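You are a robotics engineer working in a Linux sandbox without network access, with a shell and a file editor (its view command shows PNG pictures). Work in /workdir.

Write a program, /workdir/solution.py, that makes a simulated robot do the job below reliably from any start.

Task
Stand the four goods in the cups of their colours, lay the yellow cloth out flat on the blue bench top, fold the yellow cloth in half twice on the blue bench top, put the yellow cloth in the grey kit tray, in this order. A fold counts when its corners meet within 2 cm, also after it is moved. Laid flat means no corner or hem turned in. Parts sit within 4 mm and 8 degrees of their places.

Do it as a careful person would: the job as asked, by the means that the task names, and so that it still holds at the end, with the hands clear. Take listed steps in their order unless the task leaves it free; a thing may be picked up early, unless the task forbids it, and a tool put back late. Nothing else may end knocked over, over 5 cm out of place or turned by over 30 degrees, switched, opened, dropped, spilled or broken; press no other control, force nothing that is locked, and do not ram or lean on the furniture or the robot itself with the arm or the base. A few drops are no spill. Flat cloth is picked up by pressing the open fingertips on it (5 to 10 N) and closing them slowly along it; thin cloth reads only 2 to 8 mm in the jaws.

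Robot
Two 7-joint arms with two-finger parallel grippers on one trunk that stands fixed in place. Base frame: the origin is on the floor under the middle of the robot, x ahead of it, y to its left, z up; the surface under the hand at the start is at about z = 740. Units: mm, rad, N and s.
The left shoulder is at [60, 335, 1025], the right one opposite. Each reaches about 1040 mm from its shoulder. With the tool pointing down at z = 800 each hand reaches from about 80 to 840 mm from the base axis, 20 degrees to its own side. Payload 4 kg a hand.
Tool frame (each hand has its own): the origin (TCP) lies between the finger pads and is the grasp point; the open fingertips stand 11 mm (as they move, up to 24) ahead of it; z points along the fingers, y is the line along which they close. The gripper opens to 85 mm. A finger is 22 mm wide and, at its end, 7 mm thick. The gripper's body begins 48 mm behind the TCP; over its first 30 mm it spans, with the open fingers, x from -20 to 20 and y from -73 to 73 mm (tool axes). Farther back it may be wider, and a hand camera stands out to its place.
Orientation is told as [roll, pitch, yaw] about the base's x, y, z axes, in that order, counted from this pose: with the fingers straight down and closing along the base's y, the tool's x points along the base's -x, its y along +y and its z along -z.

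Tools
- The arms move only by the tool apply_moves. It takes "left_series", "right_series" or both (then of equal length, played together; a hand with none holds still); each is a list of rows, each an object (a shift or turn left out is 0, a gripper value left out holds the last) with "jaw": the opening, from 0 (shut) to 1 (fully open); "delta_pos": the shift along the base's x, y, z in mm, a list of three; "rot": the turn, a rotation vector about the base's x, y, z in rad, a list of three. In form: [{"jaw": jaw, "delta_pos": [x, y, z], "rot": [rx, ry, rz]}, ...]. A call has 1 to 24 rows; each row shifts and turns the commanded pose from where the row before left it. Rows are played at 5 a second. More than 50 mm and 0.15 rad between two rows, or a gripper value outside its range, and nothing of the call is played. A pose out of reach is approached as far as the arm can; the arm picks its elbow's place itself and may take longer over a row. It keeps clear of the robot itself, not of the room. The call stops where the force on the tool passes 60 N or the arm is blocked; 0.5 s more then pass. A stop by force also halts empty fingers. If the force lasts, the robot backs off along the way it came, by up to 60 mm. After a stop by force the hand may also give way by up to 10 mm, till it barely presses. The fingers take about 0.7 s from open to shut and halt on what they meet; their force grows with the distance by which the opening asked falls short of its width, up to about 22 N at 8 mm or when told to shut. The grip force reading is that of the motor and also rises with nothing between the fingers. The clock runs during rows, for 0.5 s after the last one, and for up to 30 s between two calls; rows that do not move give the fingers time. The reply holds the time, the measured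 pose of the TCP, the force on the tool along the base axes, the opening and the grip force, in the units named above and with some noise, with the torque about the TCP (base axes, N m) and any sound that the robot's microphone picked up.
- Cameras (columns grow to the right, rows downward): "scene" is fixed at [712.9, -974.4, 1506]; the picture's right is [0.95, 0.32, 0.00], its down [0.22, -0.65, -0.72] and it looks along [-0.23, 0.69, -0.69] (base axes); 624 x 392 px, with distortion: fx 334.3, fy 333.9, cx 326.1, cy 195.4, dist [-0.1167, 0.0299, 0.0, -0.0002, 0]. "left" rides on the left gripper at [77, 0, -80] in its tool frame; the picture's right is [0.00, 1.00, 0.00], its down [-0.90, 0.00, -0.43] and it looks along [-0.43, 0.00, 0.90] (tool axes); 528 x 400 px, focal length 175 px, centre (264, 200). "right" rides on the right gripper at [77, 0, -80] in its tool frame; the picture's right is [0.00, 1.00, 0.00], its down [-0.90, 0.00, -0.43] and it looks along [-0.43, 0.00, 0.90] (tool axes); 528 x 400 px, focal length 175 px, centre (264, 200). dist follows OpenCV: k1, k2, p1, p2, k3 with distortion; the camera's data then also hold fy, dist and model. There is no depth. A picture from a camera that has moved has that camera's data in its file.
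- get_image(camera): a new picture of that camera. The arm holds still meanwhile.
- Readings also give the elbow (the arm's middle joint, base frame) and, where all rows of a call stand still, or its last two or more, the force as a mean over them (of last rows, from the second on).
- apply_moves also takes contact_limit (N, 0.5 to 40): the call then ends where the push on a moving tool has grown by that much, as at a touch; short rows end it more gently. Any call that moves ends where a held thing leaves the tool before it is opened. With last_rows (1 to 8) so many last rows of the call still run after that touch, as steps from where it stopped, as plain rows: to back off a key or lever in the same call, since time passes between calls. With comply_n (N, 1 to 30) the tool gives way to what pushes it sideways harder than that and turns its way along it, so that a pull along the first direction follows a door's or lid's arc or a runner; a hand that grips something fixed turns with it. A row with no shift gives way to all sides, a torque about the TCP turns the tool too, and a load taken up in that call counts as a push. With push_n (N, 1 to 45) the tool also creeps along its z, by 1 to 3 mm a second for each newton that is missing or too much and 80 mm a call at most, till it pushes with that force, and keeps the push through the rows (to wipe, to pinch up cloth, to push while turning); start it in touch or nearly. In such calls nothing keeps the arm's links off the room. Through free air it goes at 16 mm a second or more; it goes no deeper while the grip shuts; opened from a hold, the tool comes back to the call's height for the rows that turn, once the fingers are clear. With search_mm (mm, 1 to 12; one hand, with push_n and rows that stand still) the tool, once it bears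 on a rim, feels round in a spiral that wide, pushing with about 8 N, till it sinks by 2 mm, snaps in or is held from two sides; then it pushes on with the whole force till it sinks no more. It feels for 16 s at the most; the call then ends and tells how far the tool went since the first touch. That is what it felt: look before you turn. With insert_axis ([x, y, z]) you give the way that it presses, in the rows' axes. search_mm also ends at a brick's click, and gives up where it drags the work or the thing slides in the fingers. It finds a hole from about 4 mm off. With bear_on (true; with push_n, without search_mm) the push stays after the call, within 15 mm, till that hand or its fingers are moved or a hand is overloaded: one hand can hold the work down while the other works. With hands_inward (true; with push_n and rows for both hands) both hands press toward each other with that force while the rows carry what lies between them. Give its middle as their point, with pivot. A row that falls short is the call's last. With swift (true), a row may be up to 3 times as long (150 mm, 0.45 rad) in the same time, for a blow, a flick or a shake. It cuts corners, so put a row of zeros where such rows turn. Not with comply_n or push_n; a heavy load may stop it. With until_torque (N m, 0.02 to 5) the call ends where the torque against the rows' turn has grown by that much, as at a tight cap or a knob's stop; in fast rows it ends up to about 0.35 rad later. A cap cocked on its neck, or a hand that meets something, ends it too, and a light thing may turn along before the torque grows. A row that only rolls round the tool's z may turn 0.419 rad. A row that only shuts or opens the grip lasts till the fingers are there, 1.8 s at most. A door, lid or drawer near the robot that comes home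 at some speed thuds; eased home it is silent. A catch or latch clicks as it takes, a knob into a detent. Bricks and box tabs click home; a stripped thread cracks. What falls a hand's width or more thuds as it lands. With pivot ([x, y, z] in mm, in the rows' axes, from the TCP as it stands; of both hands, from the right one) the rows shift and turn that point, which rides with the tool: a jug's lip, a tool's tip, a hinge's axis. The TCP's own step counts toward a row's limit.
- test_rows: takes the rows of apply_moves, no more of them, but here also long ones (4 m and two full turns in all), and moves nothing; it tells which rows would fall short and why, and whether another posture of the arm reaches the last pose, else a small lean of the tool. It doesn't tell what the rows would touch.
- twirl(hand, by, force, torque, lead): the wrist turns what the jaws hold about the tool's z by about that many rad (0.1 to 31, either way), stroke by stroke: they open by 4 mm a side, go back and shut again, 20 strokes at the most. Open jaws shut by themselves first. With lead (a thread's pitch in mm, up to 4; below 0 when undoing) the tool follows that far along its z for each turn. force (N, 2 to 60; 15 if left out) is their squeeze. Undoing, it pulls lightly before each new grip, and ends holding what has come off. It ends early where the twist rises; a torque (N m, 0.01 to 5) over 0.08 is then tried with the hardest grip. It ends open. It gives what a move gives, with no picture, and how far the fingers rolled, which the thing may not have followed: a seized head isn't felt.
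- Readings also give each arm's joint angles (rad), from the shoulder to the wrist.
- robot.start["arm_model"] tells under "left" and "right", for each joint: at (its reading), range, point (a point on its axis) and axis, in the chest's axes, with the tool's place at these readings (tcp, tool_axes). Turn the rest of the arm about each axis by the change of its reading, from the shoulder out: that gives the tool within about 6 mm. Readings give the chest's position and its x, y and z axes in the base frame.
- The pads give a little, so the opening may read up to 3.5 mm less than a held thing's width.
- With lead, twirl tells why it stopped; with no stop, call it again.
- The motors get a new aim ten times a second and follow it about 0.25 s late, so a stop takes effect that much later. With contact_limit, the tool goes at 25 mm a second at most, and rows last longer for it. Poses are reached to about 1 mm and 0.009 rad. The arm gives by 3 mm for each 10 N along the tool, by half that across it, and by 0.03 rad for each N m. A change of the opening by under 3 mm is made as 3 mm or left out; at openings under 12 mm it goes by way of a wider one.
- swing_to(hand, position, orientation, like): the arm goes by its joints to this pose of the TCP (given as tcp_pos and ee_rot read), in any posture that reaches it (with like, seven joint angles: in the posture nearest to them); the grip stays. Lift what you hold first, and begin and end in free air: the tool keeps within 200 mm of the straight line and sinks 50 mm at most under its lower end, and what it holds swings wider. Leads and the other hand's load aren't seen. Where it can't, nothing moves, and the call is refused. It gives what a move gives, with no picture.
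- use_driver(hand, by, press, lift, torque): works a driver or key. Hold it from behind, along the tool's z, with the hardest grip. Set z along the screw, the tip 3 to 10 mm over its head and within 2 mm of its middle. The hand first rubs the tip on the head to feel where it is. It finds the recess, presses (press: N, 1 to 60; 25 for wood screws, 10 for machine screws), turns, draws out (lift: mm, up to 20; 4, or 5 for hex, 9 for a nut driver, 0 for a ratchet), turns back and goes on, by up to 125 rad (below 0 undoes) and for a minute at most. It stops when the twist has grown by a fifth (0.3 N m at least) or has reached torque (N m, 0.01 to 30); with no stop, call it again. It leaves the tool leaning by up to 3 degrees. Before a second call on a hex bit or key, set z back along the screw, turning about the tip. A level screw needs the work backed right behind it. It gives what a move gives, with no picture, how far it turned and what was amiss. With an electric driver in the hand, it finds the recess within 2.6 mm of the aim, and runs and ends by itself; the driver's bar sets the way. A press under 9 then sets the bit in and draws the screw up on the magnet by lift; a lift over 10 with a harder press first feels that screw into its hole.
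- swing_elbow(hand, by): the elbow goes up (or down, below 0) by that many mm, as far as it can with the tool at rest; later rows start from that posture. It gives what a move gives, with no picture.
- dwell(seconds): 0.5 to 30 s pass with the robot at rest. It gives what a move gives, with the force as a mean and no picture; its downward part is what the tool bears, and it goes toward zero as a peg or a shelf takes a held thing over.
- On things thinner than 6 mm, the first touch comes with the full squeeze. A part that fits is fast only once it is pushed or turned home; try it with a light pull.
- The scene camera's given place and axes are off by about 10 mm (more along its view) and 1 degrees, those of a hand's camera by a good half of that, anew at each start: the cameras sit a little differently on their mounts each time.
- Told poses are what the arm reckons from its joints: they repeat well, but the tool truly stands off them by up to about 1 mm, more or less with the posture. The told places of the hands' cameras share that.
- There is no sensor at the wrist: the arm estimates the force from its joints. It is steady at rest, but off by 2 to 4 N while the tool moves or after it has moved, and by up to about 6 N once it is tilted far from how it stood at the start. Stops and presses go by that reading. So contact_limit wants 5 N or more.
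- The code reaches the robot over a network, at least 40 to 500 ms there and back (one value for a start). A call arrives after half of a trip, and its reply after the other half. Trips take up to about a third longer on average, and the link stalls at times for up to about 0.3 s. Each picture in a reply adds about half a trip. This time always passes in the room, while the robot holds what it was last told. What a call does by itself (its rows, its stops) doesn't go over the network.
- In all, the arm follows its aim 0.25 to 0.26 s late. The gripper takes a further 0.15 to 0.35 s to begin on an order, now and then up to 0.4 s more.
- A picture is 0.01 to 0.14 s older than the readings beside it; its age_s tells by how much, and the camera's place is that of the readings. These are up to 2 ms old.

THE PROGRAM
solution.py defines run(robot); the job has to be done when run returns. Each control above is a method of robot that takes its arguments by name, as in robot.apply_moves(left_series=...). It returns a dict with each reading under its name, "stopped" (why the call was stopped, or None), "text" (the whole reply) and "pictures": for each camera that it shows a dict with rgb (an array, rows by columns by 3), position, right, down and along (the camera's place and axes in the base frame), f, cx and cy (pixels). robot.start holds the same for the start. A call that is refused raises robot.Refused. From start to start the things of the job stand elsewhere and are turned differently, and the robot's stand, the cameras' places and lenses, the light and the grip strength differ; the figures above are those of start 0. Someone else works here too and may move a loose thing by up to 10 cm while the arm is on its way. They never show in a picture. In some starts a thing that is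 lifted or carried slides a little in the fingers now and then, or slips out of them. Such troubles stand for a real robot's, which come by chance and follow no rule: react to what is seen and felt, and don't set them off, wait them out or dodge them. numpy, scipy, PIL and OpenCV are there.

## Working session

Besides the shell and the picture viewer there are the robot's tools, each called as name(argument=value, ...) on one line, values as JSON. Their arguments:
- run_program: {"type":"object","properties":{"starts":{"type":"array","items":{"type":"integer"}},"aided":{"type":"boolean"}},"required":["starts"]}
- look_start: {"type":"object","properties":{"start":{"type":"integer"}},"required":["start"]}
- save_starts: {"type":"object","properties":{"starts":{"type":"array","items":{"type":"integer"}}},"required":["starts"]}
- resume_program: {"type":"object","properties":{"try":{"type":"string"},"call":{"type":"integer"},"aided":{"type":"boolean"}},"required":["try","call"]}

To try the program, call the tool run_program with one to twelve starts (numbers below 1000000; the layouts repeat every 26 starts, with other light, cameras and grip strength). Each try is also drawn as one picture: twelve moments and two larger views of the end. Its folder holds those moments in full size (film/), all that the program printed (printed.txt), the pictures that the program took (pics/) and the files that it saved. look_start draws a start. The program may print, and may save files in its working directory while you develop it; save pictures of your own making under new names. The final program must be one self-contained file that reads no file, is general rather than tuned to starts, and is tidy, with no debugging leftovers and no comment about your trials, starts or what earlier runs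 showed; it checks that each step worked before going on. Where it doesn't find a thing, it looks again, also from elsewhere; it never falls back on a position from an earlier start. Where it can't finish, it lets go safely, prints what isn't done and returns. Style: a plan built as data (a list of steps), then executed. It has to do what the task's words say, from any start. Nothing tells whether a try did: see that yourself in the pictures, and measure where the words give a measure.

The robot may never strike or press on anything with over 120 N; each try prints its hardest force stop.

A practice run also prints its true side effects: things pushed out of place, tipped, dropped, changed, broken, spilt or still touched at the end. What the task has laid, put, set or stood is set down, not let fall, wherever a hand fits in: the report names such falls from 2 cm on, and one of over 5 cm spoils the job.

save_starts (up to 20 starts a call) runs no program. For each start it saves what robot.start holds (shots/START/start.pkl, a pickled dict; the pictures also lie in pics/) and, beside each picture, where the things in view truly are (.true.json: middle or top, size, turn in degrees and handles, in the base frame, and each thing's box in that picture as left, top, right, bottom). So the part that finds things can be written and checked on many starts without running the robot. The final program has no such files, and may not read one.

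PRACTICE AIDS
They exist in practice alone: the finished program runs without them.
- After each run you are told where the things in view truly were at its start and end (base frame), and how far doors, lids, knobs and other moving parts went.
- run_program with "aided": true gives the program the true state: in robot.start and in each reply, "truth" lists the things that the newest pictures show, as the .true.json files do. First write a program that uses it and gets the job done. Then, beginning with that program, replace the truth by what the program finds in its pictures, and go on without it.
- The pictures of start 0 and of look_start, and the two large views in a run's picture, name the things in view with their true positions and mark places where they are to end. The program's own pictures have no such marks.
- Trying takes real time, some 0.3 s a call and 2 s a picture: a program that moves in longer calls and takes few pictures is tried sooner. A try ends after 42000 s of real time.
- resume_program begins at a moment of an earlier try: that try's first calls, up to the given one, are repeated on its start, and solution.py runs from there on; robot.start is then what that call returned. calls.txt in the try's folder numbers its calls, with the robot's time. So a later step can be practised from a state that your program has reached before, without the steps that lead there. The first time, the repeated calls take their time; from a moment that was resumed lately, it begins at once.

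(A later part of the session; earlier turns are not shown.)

View /workdir/view/a.png

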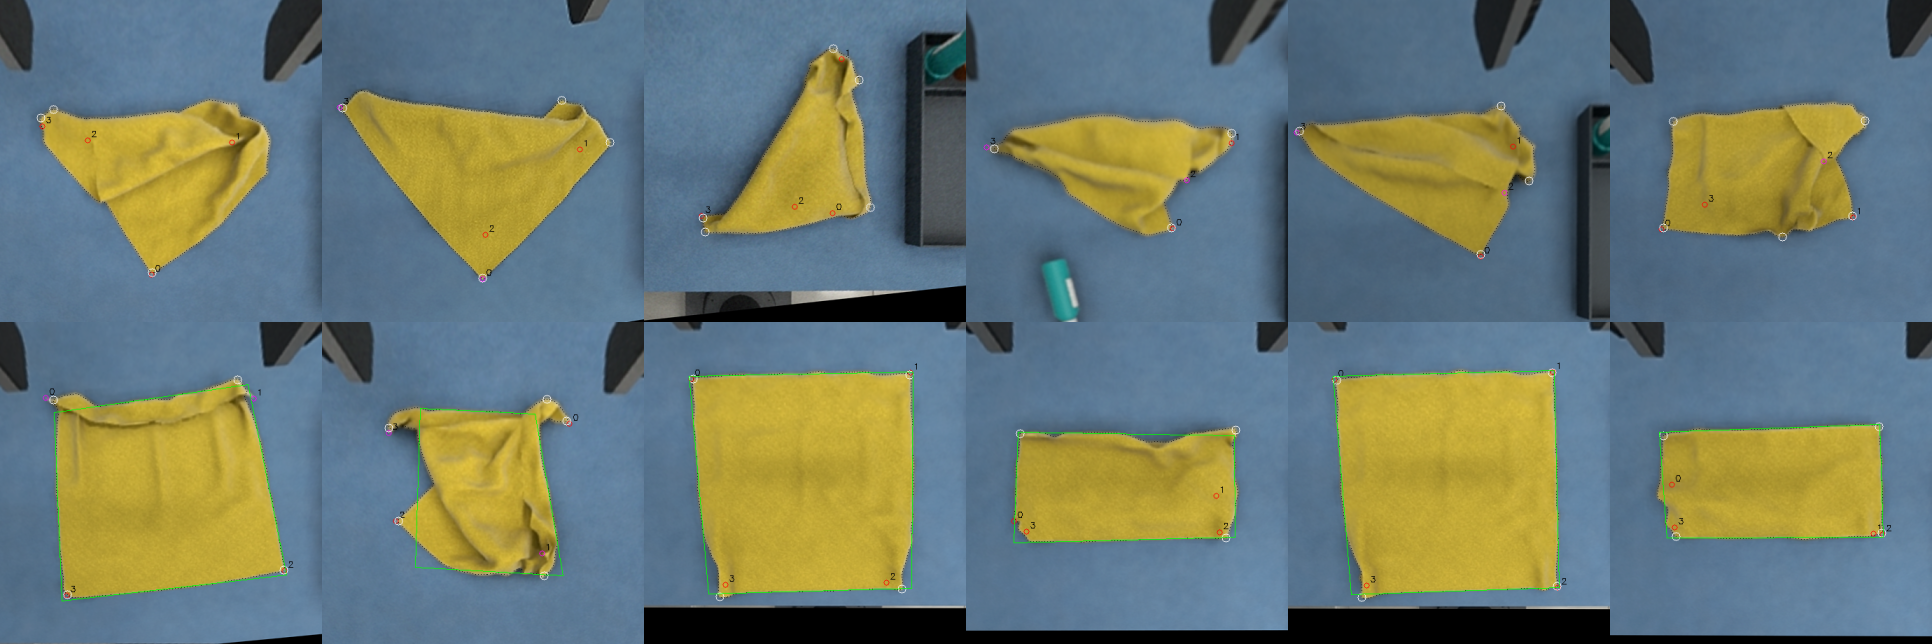

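```bash
cd /workdir; wc -l src/* exp/* dev/*; cat src/10_head.py src/20_arms.py
```

```text
    65 src/10_head.py
   136 src/20_arms.py
   124 src/30_views.py
   186 src/40_scene.py
   168 src/45_goods_seen.py
   167 src/50_job.py
   103 src/60_goods.py
   158 src/62_goods_plan.py
   184 src/64_goods_move.py
    98 src/70_cloth_seen.py
    18 src/90_plan.py
    81 exp/base.py
    49 exp/e1.py
    20 exp/m1.py
    13 exp/m2.py
    30 exp/m3.py
    18 exp/m4.py
    17 exp/state.py
    44 dev/base0.py
     3 dev/build.sh
    28 dev/cal0.py
    66 dev/cal1.py
    35 dev/col0.py
     4 dev/e_pic.pkl
     4 dev/e_tcp.pkl
    22 dev/fix005.pkl
    38 dev/hook.py
    56 dev/lib.py
     1 dev/lim.py
    26 dev/mkstate.py
    10 dev/mont.py
    25 dev/prof0.py
    10 dev/show.py
     3 dev/sum.sh
    15 dev/summ.py
    14 dev/t_cal.py
    14 dev/t_hover.py
     7 dev/t_loc.py
    10 dev/t_match.py
    10 dev/t_out.py
    13 dev/t_plan.py
    21 dev/t_prof.py
    13 dev/t_seat.py
    16 dev/t_slide.py
    10 dev/tile.py
    11 dev/tops.py
  2164 total
"""Stand four goods in their cups, spread a cloth, fold it twice and lay it in the tray.

Lengths are in mm and angles in rad, in the robot's base frame unless said otherwise.
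The job is the list PLAN at the end of this file; run() works through it.
"""
import contextlib
import itertools
from collections import namedtuple
from functools import cached_property

import cv2
import numpy as np
from scipy.ndimage import gaussian_filter1d, map_coordinates, minimum_filter1d
from scipy.optimize import least_squares
from scipy.spatial.transform import Rotation

HANDS = ("left", "right")
SIDE = {"left": 1.0, "right": -1.0}
UP = np.array([0.0, 0.0, 1.0])
BENCH_Z = 740.0


class Trouble(Exception):
    """A step cannot go on as planned."""


def note(*words):
    """Tell how the job is going."""
    print(*words)


def norm(v):
    return float(np.linalg.norm(v))


def unit(v):
    v = np.asarray(v, float)
    return v / max(norm(v), 1e-9)


def wrap(angle):
    return (angle + np.pi) % (2 * np.pi) - np.pi


def heading(v):
    return float(np.arctan2(v[1], v[0]))


def along(angle):
    return np.array([np.cos(angle), np.sin(angle)])


def across(v):
    """A level vector turned a quarter turn to the left."""
    return np.array([-v[1], v[0]])


def at(xy, z):
    """Level coordinates (one point or many) raised to a height."""
    xy = np.asarray(xy, float)[..., :2]
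    return np.concatenate([xy, np.broadcast_to(np.asarray(z, float)[..., None], xy.shape[:-1] + (1,))], -1)


def turn(rotvec):
    return Rotation.from_rotvec(rotvec).as_matrix()
# ---------------------------------------------------------------- arms

FINGERS_DOWN = np.diag([-1.0, 1.0, -1.0])
JAW_MAX = 85.0
UPPER_ARM, FOREARM, WRIST_TO_TCP = 421.0, 314.0, 309.5
SHOULDER = {hand: np.array([60.0, 335.0 * SIDE[hand], 1025.0]) for hand in HANDS}

Pose = namedtuple("Pose", "pos rot jaw", defaults=(None, None, None))


def fingertip(opening):
    """How far the fingertips stand ahead of the TCP; they swing forward as they shut."""
    return np.sqrt(57.5 ** 2 - (opening / 2 - 5.5) ** 2) - 33.0


def tool(yaw, pitch=0.0, lean=(0.0, 0.0)):
    """Tool axes: pitched about the closing line, turned by yaw, then leant so that the fingers
    point toward the level vector lean, by its length."""
    return turn([lean[1], -lean[0], 0.0]) @ turn(UP * yaw) @ turn([0.0, pitch, 0.0]) @ FINGERS_DOWN


def yaw_of(rot):
    return heading(rot[:, 1]) - np.pi / 2


def wrist_roll(hand, pos, rot):
    """Roughly the last joint's angle at a pose, and the bend of the wrist, with the elbow up."""
    wrist = pos - WRIST_TO_TCP * rot[:, 2] - SHOULDER[hand]
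    span = min(norm(wrist), UPPER_ARM + FOREARM - 1.0)
    out = unit(wrist)
    ahead = (span ** 2 + UPPER_ARM ** 2 - FOREARM ** 2) / (2 * span)
    elbow = ahead * out + np.sqrt(max(UPPER_ARM ** 2 - ahead ** 2, 0.0)) * unit(UP - out * out[2])
    forearm = unit(span * out - elbow)
    hinge = unit(np.cross(forearm, rot[:, 2]))
    roll = np.arctan2(-SIDE[hand] * hinge @ rot[:, 0], -hinge @ rot[:, 1])
    return float(roll), float(np.arccos(np.clip(forearm @ rot[:, 2], -1, 1)))


def ease(hand, pos, rot):
    """How far a pose lies inside the arm's comfortable range, in mm (below 0: outside it)."""
    span = norm(pos - WRIST_TO_TCP * rot[:, 2] - SHOULDER[hand])
    roll, bend = wrist_roll(hand, pos, rot)
    return min(722.0 - span, span - 275.0, 200 * (1.92 - bend), 200 * (bend - 0.3), 200 * (2.95 - abs(roll)))


def drawn_in(hand, pose):
    """The pose moved level toward the shoulder as far as the arm's length requires."""
    wrist = pose.pos - WRIST_TO_TCP * pose.rot[:, 2] - SHOULDER[hand]
    excess = norm(wrist[:2]) - np.sqrt(max(728.0 ** 2 - wrist[2] ** 2, 0.0))
    return pose._replace(pos=pose.pos - max(excess, 0.0) * unit(at(wrist, 0.0)))


class Arms:
    """Moves the hands along straight legs between absolute poses and keeps the latest readings."""

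    def __init__(self, robot):
        self.robot = robot
        self.state = robot.start

    def pos(self, hand):
        return np.array(self.state[hand + "_tcp_pos"], float)

    def rot(self, hand):
        return Rotation.from_euler("xyz", self.state[hand + "_ee_rot"]).as_matrix() @ FINGERS_DOWN

    def opening(self, hand):
        return float(self.state[hand + "_gripper_width"])

    def force(self, hand):
        return np.array(self.state.get(hand + "_mean force", self.state[hand + "_contact_force"]), float)

    def call(self, control, **arguments):
        try:
            self.state = getattr(self.robot, control)(**arguments)
        except self.robot.Refused as refusal:
            raise Trouble(f"{control} was refused: {refusal}") from refusal
        return self.state

    @staticmethod
    def _turns(hand, start, goal, joint):
        """Split a change of orientation into a roll about the tool's axis, taken the way round that
        the last joint allows from its present angle, and a tilt."""
        tilt = np.cross(start.rot[:, 2], goal.rot[:, 2])
        tilt = unit(tilt) * np.arctan2(norm(tilt), start.rot[:, 2] @ goal.rot[:, 2])
        rest = start.rot.T @ turn(-tilt) @ goal.rot
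        roll = np.arctan2(rest[1, 0], rest[0, 0])
        if abs(roll) > 0.7:
            change = wrist_roll(hand, goal.pos, goal.rot)[0] - joint
            roll += 2 * np.pi * np.round((SIDE[hand] * change - roll) / (2 * np.pi))
        return roll, tilt

    def trace(self, legs):
        """The poses, row by row, of legs given as dicts: hand -> Pose, 'step' (mm a row), 'rows' (at least)."""
        hands = [hand for hand in HANDS if any(hand in leg for leg in legs)]
        path = {hand: [Pose(self.pos(hand), self.rot(hand))] for hand in hands}
        joints = {hand: self.state[hand + "_joint angles"][6] for hand in hands}
        for leg in legs:
            count, changes = leg.get("rows", 1), {}
            for hand in hands:
                start, goal = path[hand][-1], leg.get(hand, Pose())
                goal = Pose(start.pos if goal.pos is None else np.asarray(goal.pos, float),
                            start.rot if goal.rot is None else goal.rot, goal.jaw)
                roll, tilt = self._turns(hand, start, goal, joints[hand])
                joints[hand] += SIDE[hand] * roll
                changes[hand] = start, goal, roll, tilt
                count = max(count, int(np.ceil(norm(goal.pos - start.pos) / leg.get("step", 48.0))),
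                            int(np.ceil(np.hypot(roll, norm(tilt)) / 0.145)))
            for count in itertools.count(count):
                rows = {hand: [drawn_in(hand, Pose(start.pos + share * (goal.pos - start.pos),
                                                   turn(share * tilt) @ start.rot @ turn(UP * share * roll), goal.jaw))
                               for share in np.arange(1, count + 1) / count]
                        for hand, (start, goal, roll, tilt) in changes.items()}
                if all(norm(a.pos - b.pos) < 49.5 for h in hands for a, b in zip(path[h][-1:] + rows[h], rows[h])):
                    break
            for hand in hands:
                path[hand] += rows[hand]
        return path

    def move(self, *legs, **options):
        """Play the legs. Returns why the robot stopped or fell short, or None."""
        series = {}
        for hand, poses in self.trace(legs).items():
            rows = series[hand + "_series"] = []
            for before, after in zip(poses, poses[1:]):
                rows.append({"delta_pos": (after.pos - before.pos).tolist(),
                             "rot": Rotation.from_matrix(after.rot @ before.rot.T).as_rotvec().tolist()})
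                if after.jaw is not None:
                    rows[-1]["jaw"] = float(np.clip(after.jaw / JAW_MAX, 0.0, 1.0))
        total = len(next(iter(series.values())))
        size = int(np.ceil(total / np.ceil(total / 24)))
        for first in range(0, total, size):
            reply = self.call("apply_moves", **{k: v[first:first + size] for k, v in series.items()}, **options)
            short = [key for key in reply if "out of reach" in key]
            if reply["stopped"] or short:
                return reply["stopped"] or short[0]
        return None
```

```bash
cd /workdir; cat src/30_views.py src/50_job.py src/70_cloth_seen.py src/90_plan.py
```

```text
# ---------------------------------------------------------------- pictures

BENCH_COLOUR = np.array([88.0, 116.0, 142.0])
# Hue (degrees), half width of the hue band, least saturation.
HUES = {"red": (1, 12, 0.42), "orange": (24, 10, 0.45), "yellow": (52, 16, 0.3), "teal": (180, 15, 0.5),
        "blue": (210, 12, 0.24), "purple": (263, 24, 0.38)}


def sample(image, pixels):
    """Bilinear values of a picture or mask at (column, row) positions."""
    where = [pixels[..., 1], pixels[..., 0]]
    if image.ndim == 3:
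        return np.stack([sample(image[..., k], pixels) for k in range(image.shape[2])], -1)
    return map_coordinates(image, where, order=1, mode="nearest", output=np.float32)


def disc(radius):
    return cv2.getStructuringElement(cv2.MORPH_ELLIPSE, (2 * radius + 1, 2 * radius + 1))


class Camera:
    """A hand's camera: its told mount, its colour balance and the correction found by calibration
    (shift and turn in its own axes, and the relative error of the focal length)."""

    def __init__(self, picture, tcp):
        self.mount = np.array([picture[k] for k in ("right", "down", "along")]) @ (picture["position"] - tcp)
        self.fix = np.zeros(7)
        self.gain = np.ones(3, np.float32)

    def balance(self, picture):
        """Scale the colours so that the bench top gets its usual blue."""
        hsv = cv2.cvtColor(picture["rgb"].astype(np.float32) / 255, cv2.COLOR_RGB2HSV)
        bluish = (np.abs(hsv[..., 0] - 210) < 18) & (hsv[..., 1] > 0.17) & (hsv[..., 2] > 0.25)
        if bluish.sum() > 2000:
            bluish &= hsv[..., 1] > 0.75 * np.percentile(hsv[..., 1][bluish], 90)
            self.gain = (BENCH_COLOUR / np.median(picture["rgb"][bluish], 0)).astype(np.float32)


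class View:
    """One picture of a hand's camera with the pose it was taken from."""

    def __init__(self, hand, camera, picture, tcp):
        self.hand, self.camera, self.tcp = hand, camera, np.array(tcp, float)
        self.told_axes = np.array([picture[k] for k in ("right", "down", "along")], float)
        self.told_focal, self.centre = picture["f"], np.array([picture["cx"], picture["cy"]], float)
        rgb = picture["rgb"]
        if np.any(picture.get("dist", 0)):
            lens = np.array([[picture["f"], 0, picture["cx"]], [0, picture["fy"], picture["cy"]], [0, 0, 1]])
            square = lens.copy()
            square[1, 1] = picture["f"]
            rgb = cv2.undistort(rgb, lens, np.asarray(picture["dist"], float), None, square)
        self.rgb = rgb.astype(np.float32) * camera.gain / 255
        self.size = np.array(rgb.shape[1::-1])
        self._masks = {}

    def frame(self, fix=None):
        fix = self.camera.fix if fix is None else fix
        return (self.tcp + (self.camera.mount + fix[:3]) @ self.told_axes,
                turn(-fix[3:6]) @ self.told_axes, self.told_focal * (1 + fix[6]))

    @property
    def eye(self):
        return self.frame()[0]

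    def project(self, points, fix=None):
        eye, axes, focal = self.frame(fix)
        local = (points - eye) @ axes.T
        return local[..., :2] / np.maximum(local[..., 2:], 1.0) * focal + self.centre

    def on_level(self, pixels, z, fix=None):
        """Where the rays through pixels meet the level z."""
        eye, axes, focal = self.frame(fix)
        rays = at((np.asarray(pixels, float) - self.centre) / focal, 1.0) @ axes
        return eye[:2] + rays[..., :2] * ((z - eye[2]) / np.minimum(rays[..., 2], -0.02))[..., None]

    def inside(self, pixels, border=2):
        return np.all((pixels >= border) & (pixels <= self.size - 1 - border), -1)

    @cached_property
    def hsv(self):
        return cv2.cvtColor(cv2.GaussianBlur(self.rgb, (0, 0), 0.7), cv2.COLOR_RGB2HSV)

    def mask(self, colour):
        if colour not in self._masks:
            hue, width, least = HUES[colour]
            h, s, v = cv2.split(self.hsv)
            self._masks[colour] = ((np.abs((h - hue + 180) % 360 - 180) < width) & (s > least)
                                   & (v > (0.2 if colour == "blue" else 0.12))).astype(np.uint8)
        return self._masks[colour]

    @cached_property
    def backdrop(self):
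        """Mask of greys that are neither as dark as the fingers nor as light as a label."""
        _, s, v = cv2.split(self.hsv)
        return ((s < 0.3) & (v > 0.14) & (v < 0.5)).astype(np.uint8)

    def fill(self, points, grow=0):
        """Mask of the convex hull of points in space."""
        image = np.zeros(self.size[::-1], np.uint8)
        pixels = np.clip(self.project(points.reshape(-1, 3)), -4000, 4000)
        cv2.fillConvexPoly(image, cv2.convexHull(np.round(pixels * 8).astype(np.int32)), 1, shift=3)
        return cv2.dilate(image, disc(grow)) if grow else image

    def outline(self, mask):
        """Points on the border of a mask, moved to where the colour is half way between both sides,
        and their outward normals."""
        contours = cv2.findContours(mask, cv2.RETR_EXTERNAL, cv2.CHAIN_APPROX_NONE)[0]
        points = np.concatenate([c[:, 0] for c in contours if len(c) > 8] + [np.zeros((0, 2))]).astype(float)
        points = points[self.inside(points, 5)]
        soft = cv2.GaussianBlur(mask.astype(np.float32), (0, 0), 1.5)
        normals = -np.stack([sample(cv2.Sobel(soft, cv2.CV_32F, *k), points) for k in ((1, 0), (0, 1))], 1)
        normals /= np.linalg.norm(normals, axis=1, keepdims=True) + 1e-6
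        steps = np.linspace(-2.5, 3.5, 13)
        colours = sample(self.rgb, points[:, None] + steps[:, None] * normals[:, None])
        colours -= colours.mean(2, keepdims=True)
        contrast = colours[:, :2].mean(1) - colours[:, -2:].mean(1)
        share = np.einsum("nsk,nk->ns", colours - colours[:, -2:].mean(1, keepdims=True), contrast)
        share = np.clip(share / ((contrast ** 2).sum(1, keepdims=True) + 1e-6), 0, 1)
        return points + normals * (steps[0] - 0.25 + 0.5 * share.sum(1))[:, None], normals


def circle(count):
    angles = np.arange(count) * 2 * np.pi / count
    return np.stack([np.cos(angles), np.sin(angles)], 1)
# ---------------------------------------------------------------- what the robot knows, and looking around

def hand_boxes(opening):
    """The hand as boxes in tool axes: their middles and half sizes."""
    tip, half = fingertip(opening), opening / 2
    spans = [((-20, 20), (-max(half + 31, 58), max(half + 31, 58)), (-78, -48)),    # body
             ((-42, 42), (-62, 62), (-105, -78)),
             ((-62, 46), (-46, 46), (-330, -105)),                                # wrist
             ((35, 108), (-16, 16), (-112, -62)),                                 # camera
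             ((35, 95), (-48, 48), (-180, -120))]
    for s in (-1, 1):
        spans += [((-11, 11), sorted((s * half, s * (half + 9))), (tip - 22, tip)),
                  ((-13, 13), sorted((s * half, s * (half + 17))), (tip - 42, tip - 22)),
                  ((-20, 20), sorted((s * half, s * (half + 31))), (-48, tip - 42))]
    spans = np.array(spans, float)
    return spans.mean(2), (spans[..., 1] - spans[..., 0]) / 2


def hand_corners(pose):
    middles, halves = hand_boxes(pose.jaw)
    signs = np.array(list(itertools.product((-1, 1), repeat=3)))
    return pose.pos + (middles[:, None] + halves[:, None] * signs).reshape(-1, 3) @ pose.rot.T


def hand_gap(pose, points, boxes=slice(None)):
    """The least distance from the hand to any of the points."""
    if not len(points):
        return 99.0
    middles, halves = hand_boxes(pose.jaw)
    over = np.abs(((points - pose.pos) @ pose.rot)[:, None] - middles[boxes]) - halves[boxes]
    return float((np.linalg.norm(np.maximum(over, 0), axis=2) + np.minimum(over.max(2), 0)).min())


TRAVEL_Z = BENCH_Z + 135  # fingertips at this height pass over every good


def above(pose, z=TRAVEL_Z):
    """The pose raised until the lowest part of the hand is at z."""
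    return pose._replace(pos=pose.pos + UP * (z - hand_corners(pose)[:, 2].min()))


class Job:
    """The robot together with all that it has found out."""

    def __init__(self, robot):
        self.robot, self.arms = robot, Arms(robot)
        self.cameras, self.views = {}, []
        for hand in HANDS:
            picture = robot.start["pictures"][hand]
            self.cameras[hand] = Camera(picture, self.arms.pos(hand))
            self.cameras[hand].balance(picture)
            self.views.append(View(hand, self.cameras[hand], picture, self.arms.pos(hand)))
        self.bench = self.tray = None
        self.goods, self.seated, self.lost = {}, set(), set()
        self.heap = np.zeros((0, 3))

    def look(self, hand):
        picture = self.robot.get_image(camera=hand)["pictures"][hand]
        self.views = self.views[-15:] + [View(hand, self.cameras[hand], picture, self.arms.pos(hand))]
        return self.views[-1]

    def pose(self, hand):
        return Pose(self.arms.pos(hand), self.arms.rot(hand), self.arms.opening(hand))

    def go(self, *legs, **options):
        """Move, and treat any stop as trouble."""
        stopped = self.arms.move(*legs, **options)
        if stopped:
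            raise Trouble(stopped)

    def rise(self, hand):
        """A leg straight up to where the hand passes over all goods, if it is not there yet."""
        here = self.pose(hand)
        return {hand: Pose(at(here.pos, max(here.pos[2], above(here).pos[2])))}

    def travel(self, hand, goal):
        """Legs that take the empty hand over everything to a pose above the goods."""
        start = self.rise(hand)[hand].pos
        path = self.arms.trace([{hand: Pose(start)}, {hand: goal}])[hand]
        lowest = min(hand_corners(pose._replace(jaw=goal.jaw))[:, 2].min() for pose in path if pose.pos[2] > start[2] - 1 or pose.jaw is not None)
        extra = UP * max(0.0, TRAVEL_Z - 5 - lowest)
        return [{hand: Pose(start + extra)}, {hand: goal._replace(pos=goal.pos + extra)}, {hand: goal}]

    def look_from(self, hand, pose):
        self.go(*self.travel(hand, pose), {})
        return self.look(hand)

    def wall_gap(self, pose):
        """The least distance from the hand to the walls behind and left of the bench."""
        return float(self.bench.margins(hand_corners(pose))[:, [1, 3]].min())

    def obstacles(self, without=None):
        """Points on the tray and on the goods."""
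        ahead, left = (np.linspace(-half, half, int(half / 4)) for half in TRAY_HALF)
        rim = [self.tray.point(u, v) for u in ahead for v in left[[0, -1]]]
        rim += [self.tray.point(u, v) for u in (ahead[0], CUP_ROW - 35, ahead[-1]) for v in left]
        cups = [self.tray.cup(colour) + (radius + 2) * circle(16) for colour, (_, radius) in CUPS.items()]
        goods = [placing.cloud() for colour, placing in self.goods.items() if colour != without]
        return np.concatenate([at(rim, TRAY_RIM_Z), at(np.concatenate(cups), CUP_RIM_Z)] + goods)

    def resting(self, hand):
        """A pose high up at the hand's own side, out of the other hand's way."""
        y = min(self.bench.left - 190, 340.0) if hand == "left" else -400.0
        return Pose(np.array([400.0, y, 1080.0]), tool(SIDE[hand] * 1.2), JAW_MAX)


def viewpoint(hand, xy, z, yaw, pitch=0.0):
    """A pose from which the hand's camera has xy well in view, drawn in until the arm reaches it."""
    rot = tool(yaw, pitch)
    pos = at(xy, z) + at(along(yaw), 0.0) * (77 - (z + 80 - BENCH_Z) * np.tan(0.36 - pitch))
    for _ in range(60):
        if ease(hand, pos, rot) > 0:
            break
        outward = unit(at(pos - SHOULDER[hand], 0.0))
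        pos = pos + 10 * outward * (1 if norm((pos - SHOULDER[hand])[:2]) < 450 else -1)
    return Pose(pos, rot, JAW_MAX)


def facing(hand, xy, twist):
    """The yaw that points away from the hand's shoulder toward xy, twisted the way that its wrist turns."""
    return heading(xy - SHOULDER[hand][:2]) + SIDE[hand] * twist


def bench_tour(job, height=1020.0):
    """Pictures from above that together cover the bench."""
    bench = job.bench
    for hand, y in (("right", bench.right + 250), ("right", bench.right + 500), ("left", bench.left - 280)):
        for x in (bench.near + 180, bench.far - 150):
            xy = np.array([x, y])
            other = HANDS[hand == "left"]
            job.go({hand: Pose(at(job.arms.pos(hand), max(job.arms.pos(hand)[2], TRAVEL_Z + 40)))},
                   {hand: viewpoint(hand, xy, height, facing(hand, xy, 0.5)), other: job.resting(other)}, {})
            yield job.look(hand)


def trace_heap(views, bench):
    """Points that are yellow in every picture that shows them."""
    grid = np.stack(np.meshgrid(np.arange(bench.near, bench.far, 12.0), np.arange(bench.right, bench.left, 12.0),
                                BENCH_Z + np.array([8.0, 30, 50, 70])), -1).reshape(-1, 3)
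    yellow, bare = np.zeros(len(grid)), np.zeros(len(grid))
    for view in views:
        pixels = view.project(grid)
        yellow += view.inside(pixels) * sample(view.mask("yellow"), pixels)
        bare += view.inside(pixels) * sample(view.mask("blue"), pixels)
    return grid[(yellow > 1.5) & (bare < 0.5)]


def get_bearings(job):
    """Look at the cups and the bench's edges from several poses, and calibrate both cameras on them."""
    job.bench = rough_bench(job.views)
    found = next(filter(None, map(spot_cups, itertools.chain(job.views[-1:], bench_tour(job)))), None)
    if not found:
        raise Trouble("the tray's cups were not found")
    job.tray = found[0]
    for _ in range(3):
        cups = job.tray.point(CUP_ROW, 0)
        end = np.array([(job.bench.near + job.bench.far) / 2 - 60, job.bench.left - 230])
        views = []
        for z, twist, pitch in ((1000, 0.25, 0.0), (880, 0.25, 0.25), (880, 1.6, 0.1), (880, 3.1, 0.1)):
            left = Pose(at([np.clip(end[0], 420, 600), min(end[1], 330)], z + 15), tool(twist + 0.4 * (twist < 3), 0.0), JAW_MAX)
            job.go({"right": viewpoint("right", cups, z, facing("right", cups, twist), pitch), "left": left}, {})
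            views += [job.look(hand) for hand in HANDS]
        job.bench, job.tray, agreement = calibrate(views, job.cameras)
        if agreement > 0.85:
            job.heap = trace_heap(views, job.bench)
            return
    raise Trouble("the cameras could not be calibrated")
# ---------------------------------------------------------------- the cloth's outline

CLOTH = 312.0    # side of the square cloth
SPACING = 2.0    # between the points of an outline


def cross(a, b):
    return a[..., 0] * b[..., 1] - a[..., 1] * b[..., 0]


class Outline:
    """The cloth's silhouette on a level surface, as evenly spaced points that run anticlockwise."""

    def __init__(self, points):
        points = gaussian_filter1d(points, 0.8, axis=0, mode="wrap")
        area = cross(points, np.roll(points, -1, 0)).sum() / 2
        loop = np.r_[points, points[:1]][::int(np.sign(area))]
        run = np.r_[0, np.cumsum(np.linalg.norm(np.diff(loop, axis=0), axis=1))]
        self.points = np.stack([np.interp(np.arange(0, run[-1], SPACING), run, loop[:, k]) for k in (0, 1)], 1)
        self.area = abs(float(area))
        moments = cv2.moments(self.points.astype(np.float32))
        self.middle = np.array([moments["m10"], moments["m01"]]) / moments["m00"]

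    @property
    def spread(self):
        """The share of the cloth's full area that it covers."""
        return self.area / CLOTH ** 2

    def angles(self, arm):
        """The inner angle at every point, between the points that far before and after it."""
        steps = int(arm / SPACING)
        before, after = (np.roll(self.points, shift, 0) - self.points for shift in (steps, -steps))
        return np.arctan2(cross(after, before), (after * before).sum(1)) % (2 * np.pi)

    @cached_property
    def corners(self):
        """Indices of the points where the outline bends sharply outward."""
        angles = (self.angles(10.0) + self.angles(24.0)) / 2
        return np.flatnonzero((angles == minimum_filter1d(angles, 17, mode="wrap")) & (angles < 2.35))

    def between(self, first, last):
        """The points from one index on to another."""
        return self.points[(first + np.arange((last - first) % len(self.points) + 1)) % len(self.points)]

    def depth(self, xy):
        """How far a point lies inside the outline."""
        return cv2.pointPolygonTest(self.points.astype(np.float32), tuple(map(float, xy)), True)

    @cached_property
    def frame(self):
        """The four corners, anticlockwise, of the quadrilateral whose sides fit the outline best."""
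        corners = cv2.boxPoints(cv2.minAreaRect(self.points.astype(np.float32))).astype(float)
        corners = corners[::int(np.sign(cross(corners[1] - corners[0], corners[2] - corners[1])))]
        for _ in range(3):
            sides = np.roll(corners, -1, 0) - corners
            offsets = self.points[:, None] - corners
            nearest = np.abs(cross(sides, offsets) / np.linalg.norm(sides, axis=1)).argmin(1)
            shares = (offsets * sides).sum(2) / (sides ** 2).sum(1)
            lines = []
            for k in range(4):
                points = self.points[(nearest == k) & (np.abs(shares[:, k] - 0.5) < 0.42)]
                points = points if len(points) > 5 else corners[[k, (k + 1) % 4]]
                lines.append(cv2.fitLine(points.astype(np.float32), cv2.DIST_L1, 0, 0.01, 0.01).reshape(2, 2))
            if any(abs(cross(lines[k - 1][0], lines[k][0])) < 0.5 for k in range(4)):
                break
            corners = np.array([p + u * cross(q - p, v) / cross(u, v)
                                for (u, p), (v, q) in zip(lines[-1:] + lines, lines)], float)
        return corners

    @property
    def sides(self):
        return np.linalg.norm(np.roll(self.frame, -1, 0) - self.frame, axis=1)

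    @property
    def corner_gaps(self):
        """How far the outline stays from each corner of its frame."""
        return np.linalg.norm(self.points[:, None] - self.frame, axis=2).min(0)

    @property
    def raggedness(self):
        """The greatest distance from the outline to its frame."""
        frame = self.frame.astype(np.float32)
        return max(abs(cv2.pointPolygonTest(frame, tuple(point), True)) for point in self.points)


def trace_cloth(view, level=BENCH_Z + 2):
    """The outline of the largest yellow patch in a picture (or None), and whether all of it shows."""
    count, labels, stats, _ = cv2.connectedComponentsWithStats(cv2.morphologyEx(view.mask("yellow"), cv2.MORPH_CLOSE, disc(1)))
    if count < 2 or stats[1:, cv2.CC_STAT_AREA].max() < 300:
        return None, False
    patch = (labels == 1 + stats[1:, cv2.CC_STAT_AREA].argmax()).astype(np.uint8)
    pixels, normals = view.outline(patch)
    if len(pixels) < 30:
        return None, False
    beyond = pixels + 4 * normals
    fingers = (sample(view.hsv[..., 1], beyond) < 0.2) & (beyond[:, 1] > 0.55 * view.size[1])
    whole = view.inside(cv2.findNonZero(patch)[:, 0], 5).all() and fingers.sum() < 4
    return Outline(view.on_level(pixels, level)), bool(whole)
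# ---------------------------------------------------------------- the plan

PLAN = [
    ("find the bench and the tray", get_bearings),
    ("stand the four goods in their cups", stand_goods),
]


def run(robot):
    job = Job(robot)
    for index, (title, step) in enumerate(PLAN):
        try:
            step(job)
        except Trouble as trouble:
            note(f"Stopped: {trouble}.")
            note("Not done: " + "; ".join(title for title, _ in PLAN[index:]))
            return
        note(f"Done: {title}.")
```

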